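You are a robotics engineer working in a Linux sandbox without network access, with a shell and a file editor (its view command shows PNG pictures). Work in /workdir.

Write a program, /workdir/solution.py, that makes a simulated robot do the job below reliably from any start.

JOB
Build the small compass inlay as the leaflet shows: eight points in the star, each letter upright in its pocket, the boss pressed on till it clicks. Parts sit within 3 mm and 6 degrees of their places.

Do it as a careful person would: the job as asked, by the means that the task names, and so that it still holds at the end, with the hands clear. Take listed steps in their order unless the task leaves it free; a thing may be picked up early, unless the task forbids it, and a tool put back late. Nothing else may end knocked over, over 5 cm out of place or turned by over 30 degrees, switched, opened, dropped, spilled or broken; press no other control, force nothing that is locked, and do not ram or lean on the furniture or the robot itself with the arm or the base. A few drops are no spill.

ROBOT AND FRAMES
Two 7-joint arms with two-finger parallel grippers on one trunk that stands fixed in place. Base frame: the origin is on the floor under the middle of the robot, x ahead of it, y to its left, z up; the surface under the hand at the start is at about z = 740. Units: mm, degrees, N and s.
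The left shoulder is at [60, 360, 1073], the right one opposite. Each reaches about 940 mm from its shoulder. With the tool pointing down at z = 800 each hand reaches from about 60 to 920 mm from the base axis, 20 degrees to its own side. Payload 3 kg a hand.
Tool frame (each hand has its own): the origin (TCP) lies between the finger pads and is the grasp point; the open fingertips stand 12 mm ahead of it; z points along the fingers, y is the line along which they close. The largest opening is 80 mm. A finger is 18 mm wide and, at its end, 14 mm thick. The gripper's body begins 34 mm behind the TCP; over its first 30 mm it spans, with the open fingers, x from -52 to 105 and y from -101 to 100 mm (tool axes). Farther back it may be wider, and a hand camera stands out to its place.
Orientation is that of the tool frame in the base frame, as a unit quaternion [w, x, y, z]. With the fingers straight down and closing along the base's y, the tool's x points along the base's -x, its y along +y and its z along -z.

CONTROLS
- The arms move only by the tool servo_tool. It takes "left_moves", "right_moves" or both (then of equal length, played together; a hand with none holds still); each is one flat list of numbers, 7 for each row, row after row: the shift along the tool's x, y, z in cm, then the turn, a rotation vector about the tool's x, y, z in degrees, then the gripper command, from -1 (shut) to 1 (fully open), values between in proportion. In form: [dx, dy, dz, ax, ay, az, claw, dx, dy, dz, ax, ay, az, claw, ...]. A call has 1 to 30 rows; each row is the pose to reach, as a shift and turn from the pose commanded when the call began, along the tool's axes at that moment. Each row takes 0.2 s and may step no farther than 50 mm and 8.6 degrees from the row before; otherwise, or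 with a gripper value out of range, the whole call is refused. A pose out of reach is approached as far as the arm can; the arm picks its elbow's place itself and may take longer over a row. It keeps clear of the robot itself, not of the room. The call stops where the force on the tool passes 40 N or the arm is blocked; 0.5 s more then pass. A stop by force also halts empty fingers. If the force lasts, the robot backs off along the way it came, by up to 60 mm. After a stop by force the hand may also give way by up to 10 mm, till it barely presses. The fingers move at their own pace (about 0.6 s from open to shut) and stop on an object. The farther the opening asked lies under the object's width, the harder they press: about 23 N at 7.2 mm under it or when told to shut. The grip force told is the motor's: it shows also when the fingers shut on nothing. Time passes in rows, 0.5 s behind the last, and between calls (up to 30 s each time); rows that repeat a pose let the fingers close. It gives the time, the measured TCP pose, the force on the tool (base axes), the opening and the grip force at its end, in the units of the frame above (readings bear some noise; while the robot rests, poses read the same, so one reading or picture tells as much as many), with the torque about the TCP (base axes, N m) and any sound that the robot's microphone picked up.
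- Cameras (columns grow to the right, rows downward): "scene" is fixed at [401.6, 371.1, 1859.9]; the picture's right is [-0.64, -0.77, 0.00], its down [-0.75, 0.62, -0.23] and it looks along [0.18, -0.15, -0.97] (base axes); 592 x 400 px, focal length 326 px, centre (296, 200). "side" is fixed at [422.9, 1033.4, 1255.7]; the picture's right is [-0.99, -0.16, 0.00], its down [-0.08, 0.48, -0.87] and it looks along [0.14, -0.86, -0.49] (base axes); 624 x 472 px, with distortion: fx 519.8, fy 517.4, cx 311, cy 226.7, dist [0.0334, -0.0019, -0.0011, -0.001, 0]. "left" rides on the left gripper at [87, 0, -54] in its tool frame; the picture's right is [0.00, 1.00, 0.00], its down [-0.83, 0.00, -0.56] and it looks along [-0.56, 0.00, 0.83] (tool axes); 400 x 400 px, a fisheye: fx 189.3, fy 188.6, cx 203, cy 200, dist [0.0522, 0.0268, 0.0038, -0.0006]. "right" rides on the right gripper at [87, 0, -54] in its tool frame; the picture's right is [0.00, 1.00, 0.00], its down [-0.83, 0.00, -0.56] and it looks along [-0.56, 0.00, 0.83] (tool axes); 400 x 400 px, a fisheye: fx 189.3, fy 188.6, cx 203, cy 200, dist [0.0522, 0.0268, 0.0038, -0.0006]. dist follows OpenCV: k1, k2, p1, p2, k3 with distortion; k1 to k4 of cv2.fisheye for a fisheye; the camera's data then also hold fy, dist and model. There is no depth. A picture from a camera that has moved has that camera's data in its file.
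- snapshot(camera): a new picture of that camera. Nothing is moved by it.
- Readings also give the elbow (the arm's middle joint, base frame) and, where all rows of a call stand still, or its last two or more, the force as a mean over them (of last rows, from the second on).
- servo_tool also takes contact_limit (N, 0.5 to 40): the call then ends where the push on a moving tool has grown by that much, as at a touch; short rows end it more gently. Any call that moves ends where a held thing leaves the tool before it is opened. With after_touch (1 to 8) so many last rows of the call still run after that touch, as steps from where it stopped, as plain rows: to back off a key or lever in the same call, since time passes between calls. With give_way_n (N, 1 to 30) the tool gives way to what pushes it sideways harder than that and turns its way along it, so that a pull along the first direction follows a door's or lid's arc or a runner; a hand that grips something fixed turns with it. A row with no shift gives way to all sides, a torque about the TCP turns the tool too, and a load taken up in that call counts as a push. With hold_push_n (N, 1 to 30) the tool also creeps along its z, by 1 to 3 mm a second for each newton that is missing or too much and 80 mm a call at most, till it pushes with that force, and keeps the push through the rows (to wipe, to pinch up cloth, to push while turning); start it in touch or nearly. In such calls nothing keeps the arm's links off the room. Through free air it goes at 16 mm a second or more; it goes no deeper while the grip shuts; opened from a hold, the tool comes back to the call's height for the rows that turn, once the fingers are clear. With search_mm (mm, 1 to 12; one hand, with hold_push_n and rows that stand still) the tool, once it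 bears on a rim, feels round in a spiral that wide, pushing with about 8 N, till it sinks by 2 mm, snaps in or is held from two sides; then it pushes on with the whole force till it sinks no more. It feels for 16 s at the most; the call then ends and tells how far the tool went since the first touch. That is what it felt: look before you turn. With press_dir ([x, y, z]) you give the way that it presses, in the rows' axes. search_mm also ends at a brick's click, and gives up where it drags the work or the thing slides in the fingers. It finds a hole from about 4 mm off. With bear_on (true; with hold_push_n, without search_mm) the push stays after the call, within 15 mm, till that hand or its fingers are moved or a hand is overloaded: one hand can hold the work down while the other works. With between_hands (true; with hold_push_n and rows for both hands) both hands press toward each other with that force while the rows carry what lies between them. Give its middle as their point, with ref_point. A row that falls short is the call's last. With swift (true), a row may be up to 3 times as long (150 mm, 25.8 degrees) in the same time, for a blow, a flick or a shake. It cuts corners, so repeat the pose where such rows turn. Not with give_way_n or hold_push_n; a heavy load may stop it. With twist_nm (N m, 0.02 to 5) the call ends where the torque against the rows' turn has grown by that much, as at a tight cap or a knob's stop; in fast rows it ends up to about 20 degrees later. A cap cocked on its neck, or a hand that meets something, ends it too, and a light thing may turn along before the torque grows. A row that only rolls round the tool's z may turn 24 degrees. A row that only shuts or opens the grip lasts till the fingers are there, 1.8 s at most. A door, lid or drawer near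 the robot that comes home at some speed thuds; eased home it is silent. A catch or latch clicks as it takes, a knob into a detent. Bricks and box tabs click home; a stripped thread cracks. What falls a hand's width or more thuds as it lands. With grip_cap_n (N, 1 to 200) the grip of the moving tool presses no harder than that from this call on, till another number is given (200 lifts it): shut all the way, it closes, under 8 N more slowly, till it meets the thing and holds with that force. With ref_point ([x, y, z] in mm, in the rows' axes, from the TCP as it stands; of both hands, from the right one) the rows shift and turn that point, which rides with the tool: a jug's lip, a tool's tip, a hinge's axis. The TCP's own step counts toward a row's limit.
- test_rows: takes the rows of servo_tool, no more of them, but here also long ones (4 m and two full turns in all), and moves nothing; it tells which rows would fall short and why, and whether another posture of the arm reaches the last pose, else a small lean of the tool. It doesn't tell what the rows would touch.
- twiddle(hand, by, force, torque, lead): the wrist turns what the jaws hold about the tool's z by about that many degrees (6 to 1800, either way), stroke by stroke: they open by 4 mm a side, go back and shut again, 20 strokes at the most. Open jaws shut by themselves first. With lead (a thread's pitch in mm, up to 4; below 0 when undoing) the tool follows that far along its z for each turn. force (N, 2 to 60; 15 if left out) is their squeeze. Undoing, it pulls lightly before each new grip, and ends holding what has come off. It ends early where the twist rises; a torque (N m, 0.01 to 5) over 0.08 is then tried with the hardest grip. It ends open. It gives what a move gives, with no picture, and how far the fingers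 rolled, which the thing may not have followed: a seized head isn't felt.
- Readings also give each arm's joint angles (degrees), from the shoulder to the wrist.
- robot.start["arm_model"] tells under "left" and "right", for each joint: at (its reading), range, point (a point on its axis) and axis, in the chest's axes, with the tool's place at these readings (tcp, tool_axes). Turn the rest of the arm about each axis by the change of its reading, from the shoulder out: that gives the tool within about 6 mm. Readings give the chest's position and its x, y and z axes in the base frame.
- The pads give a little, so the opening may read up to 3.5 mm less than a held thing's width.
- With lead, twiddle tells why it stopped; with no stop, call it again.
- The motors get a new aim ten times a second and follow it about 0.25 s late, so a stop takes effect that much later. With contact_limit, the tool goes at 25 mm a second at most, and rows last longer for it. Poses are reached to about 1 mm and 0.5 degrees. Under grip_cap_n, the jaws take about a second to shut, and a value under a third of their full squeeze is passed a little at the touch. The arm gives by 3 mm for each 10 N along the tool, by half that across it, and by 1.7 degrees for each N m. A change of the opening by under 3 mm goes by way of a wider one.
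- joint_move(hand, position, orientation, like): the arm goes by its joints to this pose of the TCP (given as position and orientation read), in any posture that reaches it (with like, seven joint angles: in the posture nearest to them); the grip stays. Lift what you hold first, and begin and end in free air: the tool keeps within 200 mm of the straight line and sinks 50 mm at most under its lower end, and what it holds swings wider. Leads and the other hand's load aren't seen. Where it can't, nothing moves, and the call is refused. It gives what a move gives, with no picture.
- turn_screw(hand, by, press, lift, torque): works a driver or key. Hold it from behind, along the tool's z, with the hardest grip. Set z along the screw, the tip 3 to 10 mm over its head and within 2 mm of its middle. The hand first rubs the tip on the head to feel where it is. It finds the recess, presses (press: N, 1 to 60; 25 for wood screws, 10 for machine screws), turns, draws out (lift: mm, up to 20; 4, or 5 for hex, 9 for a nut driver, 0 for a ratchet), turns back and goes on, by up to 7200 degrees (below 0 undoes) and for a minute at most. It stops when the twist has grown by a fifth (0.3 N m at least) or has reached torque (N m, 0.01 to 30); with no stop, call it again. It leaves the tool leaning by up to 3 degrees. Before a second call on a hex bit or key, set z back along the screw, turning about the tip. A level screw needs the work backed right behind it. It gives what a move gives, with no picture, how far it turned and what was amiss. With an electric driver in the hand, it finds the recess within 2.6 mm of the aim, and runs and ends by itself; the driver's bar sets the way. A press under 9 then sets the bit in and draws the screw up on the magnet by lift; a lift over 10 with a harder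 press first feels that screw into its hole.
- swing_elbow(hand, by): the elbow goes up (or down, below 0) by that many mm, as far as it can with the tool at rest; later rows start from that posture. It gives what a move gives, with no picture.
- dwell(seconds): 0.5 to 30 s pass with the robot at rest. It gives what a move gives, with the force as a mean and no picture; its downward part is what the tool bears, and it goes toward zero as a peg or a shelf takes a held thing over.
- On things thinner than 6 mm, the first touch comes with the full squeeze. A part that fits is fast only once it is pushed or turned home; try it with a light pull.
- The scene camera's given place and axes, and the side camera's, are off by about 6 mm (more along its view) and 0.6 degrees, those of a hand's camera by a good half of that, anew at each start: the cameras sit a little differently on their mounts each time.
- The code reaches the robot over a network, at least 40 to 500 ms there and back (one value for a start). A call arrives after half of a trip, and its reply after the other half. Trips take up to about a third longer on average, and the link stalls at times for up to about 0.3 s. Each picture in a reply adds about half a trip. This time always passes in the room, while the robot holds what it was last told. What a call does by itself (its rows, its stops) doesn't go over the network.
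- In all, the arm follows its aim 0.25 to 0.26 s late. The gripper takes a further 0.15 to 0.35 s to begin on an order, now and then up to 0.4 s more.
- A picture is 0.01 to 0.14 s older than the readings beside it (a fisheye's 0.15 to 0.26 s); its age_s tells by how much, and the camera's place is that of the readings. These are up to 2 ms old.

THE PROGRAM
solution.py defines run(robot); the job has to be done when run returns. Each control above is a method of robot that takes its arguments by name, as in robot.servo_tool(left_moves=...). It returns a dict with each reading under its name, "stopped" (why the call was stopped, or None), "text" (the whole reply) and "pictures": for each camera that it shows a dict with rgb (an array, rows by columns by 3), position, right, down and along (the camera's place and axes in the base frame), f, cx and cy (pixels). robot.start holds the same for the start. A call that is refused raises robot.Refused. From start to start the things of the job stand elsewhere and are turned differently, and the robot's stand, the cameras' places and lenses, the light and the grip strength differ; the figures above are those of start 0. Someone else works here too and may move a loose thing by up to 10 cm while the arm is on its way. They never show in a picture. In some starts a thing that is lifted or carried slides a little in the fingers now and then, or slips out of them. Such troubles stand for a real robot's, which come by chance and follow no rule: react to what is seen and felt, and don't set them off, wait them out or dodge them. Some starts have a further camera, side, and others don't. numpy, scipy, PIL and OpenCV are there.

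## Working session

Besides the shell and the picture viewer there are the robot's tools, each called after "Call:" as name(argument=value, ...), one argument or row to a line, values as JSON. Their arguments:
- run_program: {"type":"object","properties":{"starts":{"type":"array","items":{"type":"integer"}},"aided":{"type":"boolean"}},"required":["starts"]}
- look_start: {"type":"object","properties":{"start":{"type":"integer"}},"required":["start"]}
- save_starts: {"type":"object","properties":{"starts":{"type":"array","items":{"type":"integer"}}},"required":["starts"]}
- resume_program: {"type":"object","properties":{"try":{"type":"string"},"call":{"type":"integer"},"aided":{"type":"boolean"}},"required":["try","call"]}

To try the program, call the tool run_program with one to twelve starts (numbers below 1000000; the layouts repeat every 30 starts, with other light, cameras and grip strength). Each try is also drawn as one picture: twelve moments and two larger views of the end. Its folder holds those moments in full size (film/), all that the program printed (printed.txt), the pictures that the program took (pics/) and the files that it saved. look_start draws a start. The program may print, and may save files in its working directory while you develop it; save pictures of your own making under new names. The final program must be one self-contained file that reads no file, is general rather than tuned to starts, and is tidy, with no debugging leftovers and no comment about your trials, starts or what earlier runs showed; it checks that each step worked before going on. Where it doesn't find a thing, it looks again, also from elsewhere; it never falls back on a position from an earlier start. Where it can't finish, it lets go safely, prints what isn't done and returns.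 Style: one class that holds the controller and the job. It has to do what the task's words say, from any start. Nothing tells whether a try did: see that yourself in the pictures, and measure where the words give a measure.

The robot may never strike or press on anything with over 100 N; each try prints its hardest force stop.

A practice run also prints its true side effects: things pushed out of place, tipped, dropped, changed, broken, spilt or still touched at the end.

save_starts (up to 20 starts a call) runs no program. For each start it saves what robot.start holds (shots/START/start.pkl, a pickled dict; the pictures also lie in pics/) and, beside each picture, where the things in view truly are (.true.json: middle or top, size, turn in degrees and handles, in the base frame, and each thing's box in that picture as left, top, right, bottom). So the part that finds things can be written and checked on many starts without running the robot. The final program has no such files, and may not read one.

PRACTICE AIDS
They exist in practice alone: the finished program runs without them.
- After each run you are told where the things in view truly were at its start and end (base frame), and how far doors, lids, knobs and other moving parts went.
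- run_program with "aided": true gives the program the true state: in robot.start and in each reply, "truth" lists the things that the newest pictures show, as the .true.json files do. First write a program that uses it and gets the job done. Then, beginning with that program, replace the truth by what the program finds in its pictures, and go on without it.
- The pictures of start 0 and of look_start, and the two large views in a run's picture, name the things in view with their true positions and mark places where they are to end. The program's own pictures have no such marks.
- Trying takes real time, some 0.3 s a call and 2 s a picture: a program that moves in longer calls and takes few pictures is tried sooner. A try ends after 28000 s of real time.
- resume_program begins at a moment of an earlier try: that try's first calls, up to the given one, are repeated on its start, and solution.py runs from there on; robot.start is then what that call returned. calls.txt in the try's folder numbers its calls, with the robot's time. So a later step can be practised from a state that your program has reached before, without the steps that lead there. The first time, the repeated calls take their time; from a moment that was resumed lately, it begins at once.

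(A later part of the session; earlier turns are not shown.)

```bash
cd /workdir && cat src/00*.py src/1*.py src/2*.py
```

```text
"""Builds the compass inlay: cream points, orange points, letters, then the boss."""
import collections
import contextlib
import functools
import heapq
import itertools
from types import SimpleNamespace

import cv2
import numpy as np
from scipy.ndimage import gaussian_filter1d
from scipy.optimize import least_squares
from scipy.spatial.transform import Rotation

HANDS = ("left", "right")
SIDE = {"left": 1.0, "right": -1.0}
OTHER = {"left": "right", "right": "left"}
UP = np.array([0.0, 0.0, 1.0])
DOWN = np.diag([-1.0, 1.0, -1.0])


def turn(axis, degrees):
    return Rotation.from_euler(axis, degrees, degrees=True).as_matrix()


def rotation(vector):
    return Rotation.from_rotvec(vector, degrees=True).as_matrix()


def rotvec(matrix):
    return Rotation.from_matrix(matrix[:3, :3]).as_rotvec(degrees=True)


def wrap(degrees, period=360.0):
    return (degrees + period / 2) % period - period / 2


def frame(position, axes=np.eye(3)):
    pose = np.eye(4)
    pose[:3, :3], pose[:3, 3] = axes, position
    return pose


def level(position, yaw):
    return frame(position, turn("z", yaw))


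def tool(position, yaw=0.0, lean=0.0):
    """Tool pose, fingers down; at yaw 0 the camera is on the robot's side, and a lean raises it."""
    return frame(position, turn("z", yaw) @ turn("y", lean) @ DOWN)


def shifted(pose, by):
    return frame(pose[:3, 3] + by, pose[:3, :3])


def at_height(pose, z):
    return shifted(pose, (z - pose[2, 3]) * UP)


def carry(pose, points):
    return points @ pose[:3, :3].T + pose[:3, 3]


def yaw_of(pose):
    return np.degrees(np.arctan2(-pose[0, 1], pose[1, 1]))


def levelled(pose):
    return level(pose[:3, 3], yaw_of(pose))


def tilt_of(pose):
    return np.degrees(np.arccos(np.clip(abs(pose[2, 2]), 0, 1)))


def heading(degrees):
    return np.array([np.cos(np.radians(degrees)), np.sin(np.radians(degrees)), 0.0])


def azimuth(vector):
    return np.degrees(np.arctan2(vector[1], vector[0]))


def apart(first, second):
    """The level distance between two poses."""
    return norm(first[:2, 3] - second[:2, 3])


def within(points, poses, radius):
    """Whether points lie within a level distance of any of these poses."""
    return np.any([norm(points[..., :2] - pose[:2, 3], axis=-1) < radius for pose in poses], axis=0)


inv = np.linalg.inv
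norm = np.linalg.norm


Place = collections.namedtuple("Place", "name kind pose")
Grip = collections.namedtuple("Grip", "hand yaw lean depth")

# Arm and hand (mm, degrees).
UPPER_ARM, FOREARM, FOREARM_BEND, WRIST_OFFSET, HAND_LENGTH = 326.6, 392.8, 12.1, 88.0, 207.0
LONGEST_SPAN, WIDEST_ROLL = 716.0, 152.0
REST_JOINTS = [0, -35, 0, 159, 0, 56, 0]
CAMERA_PLACE = np.array([86.6, 0.0, -53.8])
FINGERTIP, NOMINAL_TABLE = 12.3, 740.0
GAMMA, PLAN_STEP, SOFTNESS = 1.75, 2.0, 1.2
TONES = np.array([[1, 0, 0.1], [-1, 1, 0.1], [0, -1, 0.1]])

# The kit. A part's frame lies in its top face, y towards a point's tip or a letter's head.
# The panel's frame lies in its top face, y towards north.
PANEL_HEIGHT, RECESS, PEG_TOP = 25.0, 10.0, 19.0
STAR_TIP, STAR_NOTCH, POINT_RADIUS, POCKET_RADIUS = 103.45, 56.05, 51.8, 130.0
LEAFLET_WIDTH, LEAFLET_HEIGHT, LEAFLET_SLOPE = 420.0, 265.0, 54.0
POINTS, LETTERS = ("cream", "orange"), ("N", "E", "S", "W")
KINDS = POINTS + LETTERS + ("boss",)
PERIOD = dict.fromkeys(KINDS, 360) | {"N": 180, "S": 180, "boss": 1}
THICKNESS, DOME, BOSS_BORE = dict.fromkeys(KINDS, 20.0) | {"boss": 14.0}, 6.0, 8.0
SQUARE = np.array([[1.0, 1.0], [-1.0, 1.0], [-1.0, -1.0], [1.0, -1.0]])
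KITE = np.array([[0.0, 49.8], [-20.7, 0.0], [-5.0, -37.9], [5.0, -37.9], [20.7, 0.0]])


def circle(radius, count, phase=0.0):
    angles = np.radians(phase + 360.0 * np.arange(count) / count)
    return np.column_stack([np.cos(angles), np.sin(angles)]) * np.reshape(radius, (-1, 1))


OUTLINE = {"panel": circle(173.2, 8, 22.5), "peg": circle(7.5, 8)} | dict.fromkeys(POINTS, KITE) | dict.fromkeys(LETTERS, 15.85 * SQUARE) | {"boss": circle(18.8, 32)}
TILE_BEVEL, STROKE_WIDTH, STROKE_HEIGHT = 1.5, 3.6, 0.7
STROKES = {
    "N": [[(-6.5, -9), (-6.5, 9), (6.5, -9), (6.5, 9)]],
    "E": [[(6.5, 9), (-6.5, 9), (-6.5, -9), (6.5, -9)], [(-6.5, 0), (4, 0)]],
    "S": [[(6.5, 6.3), (3.8, 9), (-3.8, 9), (-6.5, 6.3), (-6.5, 2.7), (-3.8, 0), (3.8, 0), (6.5, -2.7), (6.5, -6.3),
           (3.8, -9), (-3.8, -9), (-6.5, -6.3)]],
    "W": [[(-8.3, 9), (-4.3, -9), (0, 4.5), (4.3, -9), (8.3, 9)]],
}
# Colours relative to the table: the ground, and the letter or a point's right half.
COLOURS = {
    "cream": ((1.87, 1.67, 1.39), (0.53, 0.4, 0.31)),
    "orange": ((1.65, 0.97, 0.41), (0.94, 0.4, 0.28)),
    "N": ((1.07, 0.42, 0.3), (2.05, 1.85, 1.62)),
    "E": ((1.02, 0.92, 0.79), (2.05, 1.85, 1.62)),
    "S": ((0.4, 0.34, 0.28), (2.05, 1.85, 1.62)),
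    "W": ((1.88, 1.7, 1.42), (0.55, 0.42, 0.31)),
    "boss": ((1.11, 0.74, 0.17), (1.11, 0.74, 0.17)),
}


def lift(points, z):
    return np.insert(points, 2, z, axis=-1)


def corners(kind):
    return np.vstack([lift(OUTLINE[kind], 0.0), lift(OUTLINE[kind], -THICKNESS[kind]), DOME * UP * (kind == "boss")])


def upper_face(kind, pose):
    """A level frame in whichever of a part's two flat faces is uppermost."""
    return levelled(pose if pose[2, 2] > 0 else pose @ frame(-THICKNESS[kind] * UP, turn("y", 180)))


def resting_poses(kind):
    """The ways in which a part can lie with its middle above the origin: face up, face down and on each side."""
    outline = OUTLINE[kind][:2] if kind == "boss" else OUTLINE[kind]
    for axes in [np.eye(3), turn("y", 180)] + [turn("x", 90) @ turn("z", -np.degrees(np.arctan2(y, x)))
                                               for x, y in np.roll(outline, -1, axis=0) - outline]:
        points = corners(kind) @ axes.T
        yield frame(-np.r_[points[:, :2].mean(axis=0), points[:, 2].min()], axes)


def box(xs, ys, zs):
    return np.array(list(itertools.product(xs, ys, zs)), float)


PANEL_SOLIDS = (np.vstack([lift(OUTLINE["panel"], z) for z in (0, -PANEL_HEIGHT)]), box((-17, 17), (160, 189), (-PANEL_HEIGHT, -10)))


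def grid(half, step):
    """Points of a square grid, as picture rows (y downwards) and columns."""
    ticks = np.arange(-round(half / step), round(half / step) + 1) * step
    return np.stack(np.meshgrid(ticks, -ticks), axis=-1)


def outside(polygon, points):
    """How far points lie outside a convex, counter-clockwise polygon (negative inside)."""
    sides = np.roll(polygon, -1, axis=0) - polygon
    normals = np.column_stack([sides[:, 1], -sides[:, 0]]) / norm(sides, axis=1)[:, None]
    return (points[..., :2] @ normals.T - np.sum(polygon * normals, axis=1)).max(axis=-1)


def bars(kind):
    """The rectangles that make up a letter."""
    for line in STROKES.get(kind, []):
        for start, end in zip(np.array(line, float), np.array(line[1:], float)):
            along = (end - start) / norm(end - start)
            half = np.array([norm(end - start) + STROKE_WIDTH, STROKE_WIDTH]) / 2
            yield (start + end) / 2 + (SQUARE * half) @ np.array([along, [-along[1], along[0]]])


def marked(kind, points):
    """Whether points of a top face bear the second colour."""
    if kind not in STROKES:
        return points[..., 0] > 0
    return np.min([outside(bar, points) for bar in bars(kind)], axis=0) < 0


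EDGE = np.dtype([(name, float, 3) for name in ("point", "along", "colour", "face", "other")] + [("sort", int)])
MARK, RIM, CONTOUR = range(3)


def line_edges(start, end, spacing, colour=(0, 0, 0), face=UP, other=UP, sort=MARK, margin=1.5):
    """Samples of a straight edge between two faces; colour is the step from its left to its right."""
    length = norm(end - start)
    count = max(1, round(length / spacing))
    margin = min(margin, length / 4)
    edges = np.zeros(count, EDGE)
    edges["along"] = (end - start) / length
    edges["point"] = start + edges["along"] * (margin + (np.arange(count)[:, None] + 0.5) / count * (length - 2 * margin))
    edges["colour"] = np.divide(colour, max(norm(colour), 1e-9))
    edges["face"], edges["other"], edges["sort"] = face, other, sort
    return edges


def loop_edges(polygon, z, spacing, colour, margin=1.5, face=UP):
    points = lift(polygon, z)
    sides = zip(points, np.roll(points, -1, 0))
    return np.concatenate([line_edges(start, end, spacing, colour, face, margin=margin) for start, end in sides])


def prism_edges(outline, height, spacing):
    top, depth = lift(outline, 0.0), height * UP
    normals = np.cross(np.roll(top, -1, 0) - top, UP)
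    normals /= norm(normals, axis=1)[:, None]
    edges = []
    for a, b, normal, before in zip(top, np.roll(top, -1, 0), normals, np.roll(normals, 1, 0)):
        edges += [line_edges(a, b, spacing, other=normal, sort=RIM),
                  line_edges(a - depth, b - depth, spacing, face=-UP, other=normal, sort=RIM),
                  line_edges(a, a - depth, spacing, face=before, other=normal, sort=CONTOUR)]
    return np.concatenate(edges)


def part_edges(kind):
    edges = [prism_edges(OUTLINE[kind], THICKNESS[kind] - TILE_BEVEL * (kind in LETTERS), 2)]
    ground, second = np.array(COLOURS[kind])
    if kind in POINTS:
        seam = np.array([[0.0, -37, 0], [0.0, 42, 0]])
        edges += [line_edges(*seam, 1.5, second - ground), line_edges(*seam - THICKNESS[kind] * UP, 1.5, ground - second, -UP)]
    if kind == "boss":
        edges.append(loop_edges(circle(BOSS_BORE, 32), -THICKNESS[kind], 2, -ground, face=-UP))
    for bar in bars(kind):
        sides = loop_edges(bar, STROKE_HEIGHT, 1.5, ground - second, margin=0.5)
        right = np.cross(sides["along"], UP)
        edges.append(sides[~marked(kind, sides["point"] + 0.3 * right) & ~marked(kind, sides["point"] + 1.5 * right)])
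    return np.concatenate(edges)


def panel_edges():
    star = circle(np.tile([STAR_TIP, STAR_NOTCH], 8), 16)
    pockets = [loop_edges(middle + 16.5 * SQUARE, 0, 4, (1, 0.3, 0), 3) for middle in circle(POCKET_RADIUS, 4)]
    return np.concatenate(pockets + [prism_edges(OUTLINE["panel"], PANEL_HEIGHT, 6),
                                     loop_edges(star, 0, 6, (1, 0.7, 0.3), 5),
                                     loop_edges(circle(106.95, 120), 0.2, 9, (0.6, 0.7, 0.8)),
                                     loop_edges(circle(110.45, 120), 0.2, 9, (-0.3, -0.8, -0.8)),
                                     loop_edges(circle(152.75, 120), 0.2, 9, (-1, -0.3, 0))])


EDGES = {kind: part_edges(kind) for kind in KINDS} | {"panel": panel_edges()}
TOP_EDGES = {kind: EDGES[kind][EDGES[kind]["point"][:, 2] >= 0] for kind in KINDS}


@functools.cache
def template(kind, yaw):
    """A part's top face as it looks from above, softly focused, and the mask of its inside."""
    fine = 3
    points = lift(grid(PLAN_STEP * (round(OUTLINE[kind].max() / PLAN_STEP) + 4), PLAN_STEP / fine).reshape(-1, 2), 0)
    points = (points @ turn("z", yaw)).reshape(2 * [round(len(points) ** 0.5)] + [3])
    colours = np.array(COLOURS[kind], np.float32)[marked(kind, points).astype(int)]
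    colours = cv2.GaussianBlur(colours ** GAMMA, None, SOFTNESS * fine) ** (1 / GAMMA)
    inside = outside(OUTLINE[kind], points) < -1.5
    return colours[::fine, ::fine], inside[::fine, ::fine].astype(np.float32)


# How far a fit may stray from its guess: mm along, and degrees about, the thing's x, y and z.
FREE = (20, 20, 20, 20, 20, 20)
FLAT = (20, 20, 0.05, 0.02, 0.02, 20)
LEVEL = (20, 20, 20, 0.05, 0.05, 20)
HELD = (20, 0.3, 20, 0.05, 20, 0.3)
COARSE, FINE = (12, 9, 6, 4, 3, 2, 1.5), (4, 3, 2, 1.5)

# The steps of the leaflet; each place is a part's pose in the panel's frame.
ARMS = ("north", "north-east", "east", "south-east", "south", "south-west", "west", "north-west")
STEPS = [[Place(f"{ARMS[arm]} point", kind, level(RECESS * UP, -45 * arm) @ level([0, POINT_RADIUS, 0], 0))
          for arm in range(first, 8, 2)] for first, kind in enumerate(POINTS)]
STEPS += [[Place(f"letter {kind}", kind, level(POCKET_RADIUS * heading(90 - 90 * quarter) + RECESS * UP, 0))
           for quarter, kind in enumerate(LETTERS)],
          [Place("boss", "boss", level((RECESS + THICKNESS["boss"]) * UP, 0))]]
PLACES = [place for step in STEPS for place in step]

# Grips: the tool's yaws in a part's frame, the opening that reads when it is held, and the leans to choose from.
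GRIP_YAWS = dict.fromkeys(POINTS, (67.5, 112.5, 247.5, 292.5)) | dict.fromkeys(LETTERS, (0, 90, 180, 270)) | {"boss": range(0, 360, 20)}
GRIP_WIDTH = dict.fromkeys(POINTS, 37.8) | dict.fromkeys(LETTERS, 31.0) | {"boss": 37.1}
LEANS, GRIP_DEPTH, FINGER_ROOM, TIP_GAP = (0, -10, 10, 20, 28, 34, 40), 12.0, 7.0, 2.5
HAND_SHELL = np.vstack([box((-42, 32), np.linspace(-101, 101, 11), (-34,)), box((-45, 45), (-101, 101), (-100,)),
                        box((70, 105), (-18, 18), (-36,))])
# How a part enters its place: how far outwards of it, how far above it it can first touch, and how far it may drop.
ENTRY = {"cream": (-3.0, 10.0, 0.5), "orange": (2.0, 20.0, 6.5), "boss": (0.0, 9.0, -2.0)} | dict.fromkeys(LETTERS, (0.0, 10.0, 6.5))
TOLERANCE, SNUG, SCATTER, PATIENCE = 3.0, 2.3, 230.0, 20

# Views of the panel for calibration (x, y, height, yaw, lean), and rounds of views of the table (height, yaw, xs, ys).
CALIBRATION = ((0, 70, 110, 50, 0), (-50, 0, 130, -90, 0), (-40, 50, 140, -170, 20))
SEARCHES = (((170, 0), (150, -90)), ((140, 40), (140, -60), (140, -160)))
SURVEYS = ((220, 0, (470, 630, 790), (350,)), (170, -60, (440, 620, 800), (150, 330, 510)))


def grip_pose(yaw, lean, depth):
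    """Tool pose in a part's frame, with the fingers' lowest corner this deep under its top."""
    pose = tool([0, 0, 0], yaw, lean)
    pad = carry(pose, (FINGERTIP - 4) * UP)
    return shifted(pose, -np.r_[pad[:2], fingertips(pose, 0)[:, 2].min() + depth])


def fingertips(pose, opening):
    across = opening / 2 + np.array([0, 7, 14])
    return carry(pose, box((-9, 0, 9), np.r_[-across, across], FINGERTIP - np.array([0, 8, 16])))


class CompassInlay:
    def __init__(self, robot):
        self.robot = robot
        self.reading = robot.start
        self.shoulder, self.nominal_mount, self.camera_offset = {}, {}, {}
        for hand in HANDS:
            picture, pose = robot.start["pictures"][hand], self.pose(hand)
            axes = Rotation.from_matrix(np.column_stack([picture["right"], picture["down"], picture["along"]]))
            self.shoulder[hand] = np.add(robot.start["chest position"], robot.start["arm_model"][hand]["point"][0])
            self.nominal_mount[hand] = frame(CAMERA_PLACE, pose[:3, :3].T @ axes.as_matrix())
            self.camera_offset[hand] = picture["position"] - carry(pose, CAMERA_PLACE)
        self.mount = dict(self.nominal_mount)
        self.aim = {hand: self.pose(hand) for hand in HANDS}
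        self.opening = dict.fromkeys(HANDS, 80.0)
        self.hand, self.table, self.clicked = HANDS[0], NOMINAL_TABLE, False
        self.panel = self.leaflet = self.held = None
        self.loose, self.seated, self.failures, self.landings, self.album = [], {}, [], [], []

    def pose(self, hand):
        w, x, y, z = self.reading[hand + "_orientation"]
        return frame(self.reading[hand + "_position"], Rotation.from_quat([x, y, z, w]).as_matrix())
```

```bash
cd /workdir && cat src/30*.py src/35*.py
```

```text
    # ------------------------------------------------------------------ pictures

    def look(self, camera):
        return self.prepare(camera, self.robot.snapshot(camera=camera)["pictures"][camera])

    def prepare(self, camera, picture):
        """A picture with its camera's pose and a mask of the pixels that show the room."""
        axes = np.column_stack([picture["right"], picture["down"], picture["along"]])
        view = dict(picture, hand=camera, rgb=picture["rgb"].astype(np.float32),
                    pose=frame(picture["position"], Rotation.from_matrix(axes).as_matrix()))
        rows, columns = np.indices(view["rgb"].shape[:2])
        view["mask"] = np.ones(rows.shape, np.uint8)
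        if camera in HANDS:
            view["tool"] = shifted(view["pose"], -self.camera_offset[camera]) @ inv(self.nominal_mount[camera])
            view["pose"] = view["tool"] @ self.mount[camera]
            view["mask"][np.hypot(columns - view["cx"], rows - view["cy"]) > 1.16 * view["f"]] = 0
            body = self.project(view, carry(view["tool"], box([28], np.linspace(-300, 300, 61), [-35])))
            view["mask"][rows > np.interp(columns, *body.T)] = 0
            half = self.reading[camera + "_width"] / 2
            for side in (-1, 1):
                pad = box((-10.5, 10.5), (side * (half - 0.5), side * (half + 15)), (-11, 13))
                root = box((-12, 12), (side * (half + 2), side * (half + 29)), (-36,))
                self.hide(view, carry(view["tool"], pad))
                self.hide(view, carry(view["tool"], np.vstack([pad[::2], root])))
        view["mask"][[0, -1]] = view["mask"][:, [0, -1]] = 0
        shown = view["rgb"][view["mask"] > 0]
        greyness = shown.min(axis=1) / (shown.max(axis=1) + 5)
        view["rgb"] /= np.median(shown[greyness >= np.percentile(greyness, 85)], axis=0) + 1
        view["light"] = view["rgb"] ** GAMMA
        return view

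    @staticmethod
    def project(view, points):
        local = (points - view["pose"][:3, 3]) @ view["pose"][:3, :3]
        flat, depth = local[..., :2], local[..., 2:]
        if view.get("model") == "fisheye":
            radius = norm(flat, axis=-1, keepdims=True) + 1e-9
            angle = np.minimum(np.arctan2(radius, depth), 1.6)
            flat = flat / radius * angle * np.polyval([*view["dist"][::-1], 1], angle ** 2)
        else:
            flat = flat / np.maximum(depth, 1.0)
            if "dist" in view:
                flat = flat * (1 + view["dist"][0] * np.sum(flat ** 2, axis=-1, keepdims=True))
        return flat * (view["f"], view.get("fy", view["f"])) + (view["cx"] - 0.5, view["cy"] - 0.5)

    def hide(self, view, points, margin=1):
        """Masks the convex thing with these corners."""
        hull = cv2.convexHull(np.round(self.project(view, points)).astype(np.int32))
        cv2.fillConvexPoly(view["mask"], hull, 0)
        cv2.polylines(view["mask"], [hull], True, 0, 2 * margin)

    def without(self, view, solids):
        """A copy of the view in which convex things, given by their corners, are masked."""
        view = dict(view, mask=view["mask"].copy())
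        for points in solids:
            self.hide(view, points, 2)
        return view

    @staticmethod
    def sample(image, pixels, method=cv2.INTER_LINEAR):
        return cv2.remap(image, pixels.astype(np.float32), None, method)

    def flatten(self, view, pose, half, step):
        """The picture laid onto the x-y plane of a pose: points, colours and where they are valid."""
        points = grid(half, step) @ pose[:3, :2].T + pose[:3, 3]
        pixels = self.project(view, points)
        return points, self.sample(view["rgb"], pixels), self.sample(view["mask"], pixels, cv2.INTER_NEAREST) > 0

    # ------------------------------------------------------------------ fitting edges

    def visible_edges(self, view, edges, pose):
        sight = carry(inv(pose), view["pose"][:3, 3]) - edges["point"]
        distance = norm(sight, axis=1)
        face, other = (np.sum(edges[name] * sight, axis=1) / distance for name in ("face", "other"))
        wide = np.minimum(face, other) * 20 * view["f"] / distance > 3
        shown = np.choose(edges["sort"], [face > 0.1, (face * other < 0) | wide, face * other < 0])
        pixels = self.project(view, carry(pose, edges["point"]))
        return edges[shown & (self.sample(view["mask"], pixels[None], cv2.INTER_NEAREST)[0] > 0)]

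    def find_edges(self, view, edges, pose, reach):
        """For each edge sample, the nearby step of colour: its pixel, the edge's normal and the step's strength."""
        points = carry(pose, edges["point"])
        pixels = self.project(view, points)
        along = self.project(view, points + 0.1 * edges["along"] @ pose[:3, :3].T) - pixels
        along /= norm(along, axis=1)[:, None] + 1e-12
        normal = np.column_stack([-along[:, 1], along[:, 0]])
        offsets = np.arange(-reach - 2, reach + 2.01, 0.25)
        across = pixels[:, None] + normal[:, None] * offsets[:, None]
        profile = sum(self.sample(view["light"], across + shift * along[:, None], cv2.INTER_CUBIC) for shift in (-1, 0, 1)) / 3
        slope = 4 * gaussian_filter1d(profile, 2.0, axis=1, order=1)
        step = np.where(edges["colour"].any(axis=1)[:, None], np.einsum("nkc,nc->nk", slope, edges["colour"]), norm(slope, axis=2))
        peaks = (step >= np.roll(step, 1, 1)) & (step > np.roll(step, -1, 1)) & (abs(offsets) <= reach)
        merit = np.where(peaks, np.sqrt(np.maximum(step, 0)) * np.exp(-0.5 * (offsets / reach) ** 2), 0)
        best, row = np.clip(merit.argmax(axis=1), 1, len(offsets) - 2), np.arange(len(edges))
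        before, peak, after = (step[row, best + k] for k in (-1, 0, 1))
        offset = offsets[best] + 0.125 * np.clip((before - after) / np.minimum(before - 2 * peak + after, -1e-9), -1, 1)
        return pixels + normal * offset[:, None], normal, np.where(merit[row, best] > 0, peak, 0)

    def fit(self, views, edges, guess, slack, reaches, axes=None):
        """Pose of a model near the guess, and the share of its visible edges that the pictures bear out.

        The slack counts in the base frame, or in the frame in which the model's axes are given."""
        pose, support = guess, 0.0
        scaled = np.kron(np.eye(2), guess[:3, :3] if axes is None else axes) / np.reshape(slack, (6, 1))
        stiffness = scaled.T @ scaled
        nudges = [frame(d[:3], rotation(d[3:])) for d in 0.05 * np.eye(6)]
        for reach in reaches:
            found = []
            for view in views:
                shown = self.visible_edges(view, edges, pose)
                if len(shown) >= 12:
                    found.append((view, shown["point"], *self.find_edges(view, shown, pose, reach)))
            if not found:
                return pose, 0.0
            strength = np.concatenate([entry[4] for entry in found])

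            def misses(trial):
                return np.concatenate([np.sum((self.project(view, carry(trial, points)) - pixels) * normal, axis=1)
                                       for view, points, pixels, normal, _ in found])

            miss = misses(pose)
            slopes = np.column_stack([(misses(pose @ nudge) - miss) / 0.05 for nudge in nudges])
            stray = inv(guess) @ pose
            stray, change = np.r_[stray[:3, 3], rotvec(stray)], np.zeros(6)
            for scale in np.linspace(reach / 2, reach / 5, 5):
                weight = np.clip(strength / 0.15, 0, 1) / (1 + ((miss + slopes @ change) / scale) ** 2) ** 2
                change = -np.linalg.solve((slopes.T * weight) @ slopes + stiffness, (slopes.T * weight) @ miss + stiffness @ stray)
            pose = pose @ frame(change[:3], rotation(change[3:]))
            support = float(np.mean((abs(miss + slopes @ change) < 0.8) * np.clip(strength / 0.05, 0, 1)))
        return pose, support

    # ------------------------------------------------------------------ the panel

    def spot_panel(self, views, z):
        """The panel's rough pose from its orange ring and the four pockets in it; north is left open."""
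        step = 3.0
        total = seen = 0
        for view in views:
            points, colours, valid = self.flatten(view, level([680, 50, z], 0), 500, step)
            redness = (colours[..., 0] - colours[..., 1]) / (colours[..., 0] + colours[..., 1] + 0.1)
            total, seen = total + valid * np.clip((redness - 0.24) / 0.05, -1, 1), seen + valid
        orange = (total / np.maximum(seen, 1)).astype(np.float32)
        radius = norm(grid(190, step), axis=-1)
        ring, rest = abs(radius - 131) < 18, (abs(radius - 92) < 12) | (abs(radius - 173) < 15)
        score = cv2.filter2D(orange, -1, ring / ring.sum() - rest / rest.sum(), borderType=cv2.BORDER_CONSTANT) / 2
        middle = points.reshape(-1, 3)[score.argmax()]
        offset = points - middle
        band = (abs(norm(offset, axis=-1) - POCKET_RADIUS) < 13) * (1 - orange) * (seen > 0)
        yaw = np.degrees(np.angle(np.sum(band * np.exp(4j * np.arctan2(offset[..., 1], offset[..., 0]))))) / 4
        return level(middle, yaw), float(score.max())

    def face_north(self, views, panel):
        """The panel's pose turned so that y points to the red pocket and the brass tab."""
        def evidence(pose):
            floor, tab = (carry(pose, lift(grid(half, 2).reshape(-1, 2) + (0, y), z))
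                          for half, y, z in ((9, POCKET_RADIUS, -RECESS), (10, 175, -PANEL_HEIGHT / 2)))
            score = 0.0
            for points, channel in ((floor, 1), (tab, 2)):
                pixels = [self.project(view, points)[None] for view in views]
                colours = np.vstack([self.sample(view["rgb"], p)[self.sample(view["mask"], p, cv2.INTER_NEAREST) > 0]
                                     for view, p in zip(views, pixels)])
                if len(colours):
                    score += np.median((colours[:, 0] - colours[:, channel]) / (colours[:, 0] + colours[:, channel] + 0.1))
            return score

        return max((panel @ level([0, 0, 0], quarter) for quarter in (0, 90, 180, 270)), key=evidence)

    def fit_mount(self, hand, views, panel):
        """Finds where the camera sits on the hand from several views of the panel; returns the misfit in pixels."""
        found = []
        for view in views:
            pose, support = self.fit([view], EDGES["panel"], panel, FREE, COARSE)
            shown = self.visible_edges(view, EDGES["panel"], pose)
            if support < 0.5:
                return panel, np.inf
            pixels, normal, strength = self.find_edges(view, shown, pose, 1.5)
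            clear = strength > 0.08
            found.append((view, shown["point"][clear], pixels[clear], normal[clear]))

        def unpack(x):
            return self.nominal_mount[hand] @ frame(x[:3], rotation(x[3:6])), panel @ level([x[6], x[7], 0], x[8])

        def misses(x):
            mount, pose = unpack(x)
            return np.concatenate([np.sum((self.project(dict(view, pose=view["tool"] @ mount), carry(pose, points)) - pixels)
                                          * normal, axis=1) for view, points, pixels, normal in found])

        best = least_squares(misses, np.zeros(9), loss="soft_l1", f_scale=0.3)
        self.mount[hand], panel = unpack(best.x)
        return panel, float(np.percentile(abs(best.fun), 80))


    # ------------------------------------------------------------------ the parts

    def plan_view(self, view, pose, half):
        """The flattened picture, as softly focused as the templates are."""
        points, colours, valid = self.flatten(view, pose, half, PLAN_STEP)
        own_blur = min(norm((view["pose"] - pose)[:3, 3]) / view["f"] / PLAN_STEP, 0.9)
        colours = cv2.GaussianBlur(colours ** GAMMA, None, np.sqrt(SOFTNESS ** 2 - own_blur ** 2)) ** (1 / GAMMA)
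        return points, colours, valid.astype(np.float32)

    @staticmethod
    def mismatch(colours, valid, kind, yaw):
        """For each spot of a plan view, how unlike it is to a part's top face at this yaw, and how much of that shows."""
        pattern, inside = template(kind, yaw)
        bare = valid * (colours[..., 0] < 1.08 * colours[..., 2]) * (colours[..., 1] > 0.55)
        if kind == "boss":
            colours = colours * (norm(pattern[0, 0]) / (norm(colours, axis=2, keepdims=True) + 0.01)) ** 0.95

        def correlate(image, kernel):
            return np.abs(cv2.matchTemplate(image, kernel, cv2.TM_CCORR)) + 1e-2

        energy = np.sum(pattern ** 2, axis=2) * inside
        common = correlate(colours * valid[..., None], pattern * inside[..., None])
        power, own = correlate(np.sum(colours ** 2, axis=2) * valid, inside), correlate(valid, energy)
        spread = np.sum(np.var(pattern[inside > 0], axis=0)) * inside.sum() / energy.sum()
        unlike = 1 - common ** 2 / (power * own) + 0.02 * np.log(common / own) ** 2
        return unlike / max(spread, 0.04) + correlate(bare, inside) / inside.sum(), own / energy.sum()

    def unlikeness(self, view, kind, pose):
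        """The mismatch between a picture and a part's top face at this pose; None if too little of it shows.

        It counts the more where a letter other than the one meant would match better."""
        _, colours, valid = self.plan_view(view, pose, PLAN_STEP * (len(template(kind, 0)[1]) // 2))
        unlike, shown = (value.item() for value in self.mismatch(colours, valid, kind, 0))
        rivals = itertools.product(LETTERS, range(0, 360, 90)) if kind in LETTERS else ()
        best = min((self.mismatch(colours, valid, *rival)[0].item() for rival in rivals), default=unlike)
        return unlike + 3 * (unlike - best) if shown > 0.5 else None

    def sighting(self, views, kind, guess, slack, reaches=FINE, edges=EDGES):
        """The part that fits best near a guess, with the doubt that it is there."""
        pose, support = self.fit(views, edges[kind], guess, slack, reaches)
        values = [self.unlikeness(view, kind, pose) for view in views] if pose[2, 2] > 0.5 else [0.75 * (1 - support)]
        doubt = min((value for value in values if value is not None), default=2) + 1 - support + (support < 0.55)
        return SimpleNamespace(kind=kind, pose=pose, support=support, doubt=doubt, views=views)

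    def sightings(self, view, kind):
        """Parts of this kind, not yet known, that a picture shows lying face up on the table."""
        def allowed(points):
            return self.unclaimed(points) & (outside(OUTLINE["panel"], carry(inv(self.panel), points)) > 10)

        border, plane = len(template(kind, 0)[1]) // 2, level([*view["tool"][:2, 3], self.table + THICKNESS[kind]], 0)
        points, colours, valid = self.plan_view(view, plane, 300 + border * PLAN_STEP)
        points, yaws = points[border:-border, border:-border], range(0, PERIOD[kind], 12)
        faults = np.array([unlike + np.maximum(3 * (0.9 - shown), 0)
                           for unlike, shown in (self.mismatch(colours, valid, kind, yaw) for yaw in yaws)])
        best, found = np.where(allowed(points), faults.min(axis=0), 1), []
        while len(found) < 10 and best.min() < 0.9:
            spot = np.unravel_index(best.argmin(), best.shape)
            found.append(self.sighting([view], kind, level(points[spot], yaws[faults.argmin(axis=0)[spot]]), FLAT))
            best[norm(points - points[spot], axis=-1) < 16] = 1
        return [part for part in found if part.doubt < 0.7 and allowed(part.pose[:3, 3])]

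    def lacking(self, kind):
        """How many parts of this kind are neither in place nor known to lie about."""
        count = sum(place.kind == kind and place.name not in self.seated for place in PLACES)
        return count - sum(part.kind == kind for part in self.loose + [self.held] if part)

    def incomplete(self):
        return any(map(self.lacking, KINDS))

    def on_table(self, part):
        return abs(part.pose[2, 3] - THICKNESS[part.kind] - self.table) < 0.5 and tilt_of(part.pose) < 0.5

    def lies_in(self, part, place, within):
        offset = inv(self.panel @ place.pose) @ part.pose
        return (part.kind == place.kind and norm(offset[:2, 3]) < within and abs(offset[2, 3]) < within + 0.5
                and abs(wrap(yaw_of(offset), PERIOD[part.kind])) < 1.6 * within)

    def unclaimed(self, points):
        """Whether the upper face of a part not yet known could be at these points."""
        claims = [(upper_face(part.kind, part.pose), 16 + 9 * self.on_table(part)) for part in self.loose]
        claims += [(self.panel @ place.pose, 10) for place in self.seated.values()]
        clear = [norm(points - pose[:3, 3], axis=-1) > radius for pose, radius in claims]
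        return np.all([within(points, map(frame, self.shoulder.values()), 950), self.leaflet_gap(points) > 15, *clear], axis=0)

    def adopt(self, found):
        for part in sorted(found, key=lambda part: part.doubt):
            if self.lacking(part.kind) > 0 and self.unclaimed(upper_face(part.kind, part.pose)[:3, 3]):
                self.loose.append(part)

    def forget_gone(self, views):
        """Strikes from the list the parts on the table that near pictures no longer show."""
        def gone(part):
            near = [self.unlikeness(view, part.kind, part.pose) for view in views if apart(view["pose"], part.pose) < 200]
            return min((unlike for unlike in near if unlike is not None), default=0) > 0.9

        self.loose = [part for part in self.loose if not (self.on_table(part) and gone(part))]

    def take_stock(self, views):
        """Adds missing parts that lie face up on the table."""
        self.adopt([part for view, kind in itertools.product(views, filter(self.lacking, KINDS))
                    for part in self.sightings(view, kind)])

    # ------------------------------------------------------------------ fallen parts

    def changes(self, before, view):
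        """For each pixel of a second picture from the same stance, from -1 if it is as before to 1 if it is not."""
        marks = [self.project(shot, carry(shot["panel"], PANEL_SOLIDS[0])) for shot in (before, view)]
        warped = cv2.warpAffine(before["rgb"], cv2.estimateAffine2D(*marks)[0], view["mask"].shape[::-1])
        old, new = (np.log(cv2.GaussianBlur(colours, None, 1.0) + 0.1) @ TONES for colours in (warped, view["rgb"]))
        kernel = np.ones((3, 3))
        return np.clip(np.maximum(new - cv2.dilate(old, kernel), cv2.erode(old, kernel) - new).max(axis=2) / 0.025 - 2, -1, 1)

    def oddness(self, view, kind):
        """For each pixel, from -1 if it shows no fallen part of this kind to 1 if it may; 0 where that can't be told.

        On the grey table a part shows by its warm colour, on the panel only by a change."""
        red, _, blue = COLOURS[kind][0]
        colours = np.log(view["rgb"] + 0.02)
        warmth = np.clip((colours[..., 0] - colours[..., 2] - max(0.14, 0.3 * np.log(red / blue))) / 0.05, -1, 1)
        table = self.without(view, [carry(self.panel, solid) for solid in PANEL_SOLIDS])["mask"]
        free = self.without(view, [carry(part.pose, corners(part.kind)) for part in self.loose])["mask"]
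        return (free * np.where(table, np.minimum(warmth, view.get("change", 1)), view.get("change", 0))).astype(np.float32)

    def cover(self, views, kind, pose):
        """The sum of the oddness within a part's silhouettes."""
        total = 0.0
        for view in views:
            hull = cv2.convexHull(self.project(view, carry(pose, corners(kind))).astype(np.float32))
            inside = cv2.fillConvexPoly(np.zeros_like(view["mask"]), np.round(16 * hull).astype(np.int32), 1, shift=4)
            total += cv2.mean(view["odd"], inside)[0] * cv2.countNonZero(inside)
        return total

    def explain(self, views, kind, lump):
        """The part, lying whichever way, whose edges and silhouette best account for a lump of odd points."""
        def merit(part):
            count = sum(len(self.visible_edges(view, EDGES[kind], part.pose)) for view in views)
            return (part.support - 0.5) * count + self.cover(views, kind, part.pose) / 5

        def best(guesses, slack):
            return max((self.sighting(views, kind, guess, slack, COARSE[1:]) for guess in guesses), key=merit)

        middle = lump.mean(axis=0)
        floors = np.unique(np.round(lump[:, 2] - self.headroom(lump, self.obstacles(frame(middle)), 0), 3))
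        spots = [level([*middle[:2], floor], yaw) for floor in floors for yaw in range(0, 360, 15)]
        guesses = [guess for rest in resting_poses(kind)
                   for guess in heapq.nlargest(4, spots @ rest, key=lambda pose: self.cover(views, kind, pose))]
        guesses += [shifted(guess, by) for guess in guesses for by in lift(circle(8, 4), 0)]
        flat, aslant = best(guesses, FLAT), best(guesses, FREE)
        return aslant if merit(aslant) > merit(flat) + 0.15 * abs(merit(flat)) else flat

    def find_fallen(self, views, near):
        """Adds missing parts that lie near a pose where they may have fallen, on the table or on the panel."""
        points = carry(level([*near[:2, 3], self.table + 12], 0), lift(grid(SCATTER, PLAN_STEP), 0))
        points[outside(OUTLINE["panel"], carry(inv(self.panel), points)) < 0] += PANEL_HEIGHT * UP
        allowed = self.unclaimed(points) & (self.leaflet_gap(points) > 25) & within(points, [self.panel] + self.landings, SCATTER)
        found = []
        for kind in filter(self.lacking, KINDS):
            views = [dict(view, odd=self.oddness(view, kind)) for view in views]
            votes = np.array([self.sample(view["odd"], self.project(view, points)) for view in views])
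            odd = allowed & (votes.sum(axis=0) > 0.6 * np.maximum(abs(votes).sum(axis=0), 1))
            count, labels = cv2.connectedComponents(cv2.morphologyEx(odd.astype(np.uint8), cv2.MORPH_OPEN, np.ones((5, 5))))
            lumps = [points[labels == label] for label in range(1, count)]
            found += [self.explain(views, kind, lump) for lump in lumps if 300 < len(lump) * PLAN_STEP ** 2 < 4000]
        self.adopt([part for part in found if part.doubt < 0.65 and carry(part.pose, corners(part.kind))[:, 2].min() > self.table - 6])

    def spot_leaflet(self, views):
        """The pose of the leaflet's lower edge, y pointing behind it: a long white border with bare table before it."""
        step, total, seen = 4.0, 0, 0
        for view in views:
            points, colours, valid = self.flatten(view, level([850, 50, self.table], 0), 600, step)
            red, blue = np.log(colours[..., 0] + 0.01), np.log(colours[..., 2] + 0.01)
            cues = np.dstack([np.clip(blue / 0.3, -2, 2), np.clip(2 - abs(red - blue) / 0.06, -1, 1)])
            total, seen = total + valid[..., None] * cues, seen + valid[..., None]
        cues, best = (total / np.maximum(seen, 1)).astype(np.float32), (-np.inf, None)
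        for yaw in range(-140, -38, 2):
            x, y = np.moveaxis(grid(260, step) @ turn("z", yaw)[:2, :2], -1, 0)
            past = abs(x) - LEAFLET_WIDTH / 2
            border, behind, before, beside = (zone / zone.sum() for zone in (
                (past < 0) & (abs(y - 6) < 6), (past < 0) & (abs(y - 20) < 20), (past < 0) & (abs(y + 14) < 10),
                (abs(past - 25) < 20) & (abs(y - 8) < 8)))
            kernel = np.dstack([border - before, before + 0.5 * beside - behind])
            score = cv2.matchTemplate(cues, kernel.astype(np.float32), cv2.TM_CCORR)
            middle = points[tuple(np.add(np.unravel_index(score.argmax(), score.shape), len(x) // 2))]
            best = max(best, (score.max(), level(middle, yaw)), key=lambda entry: entry[0])
        return best
```

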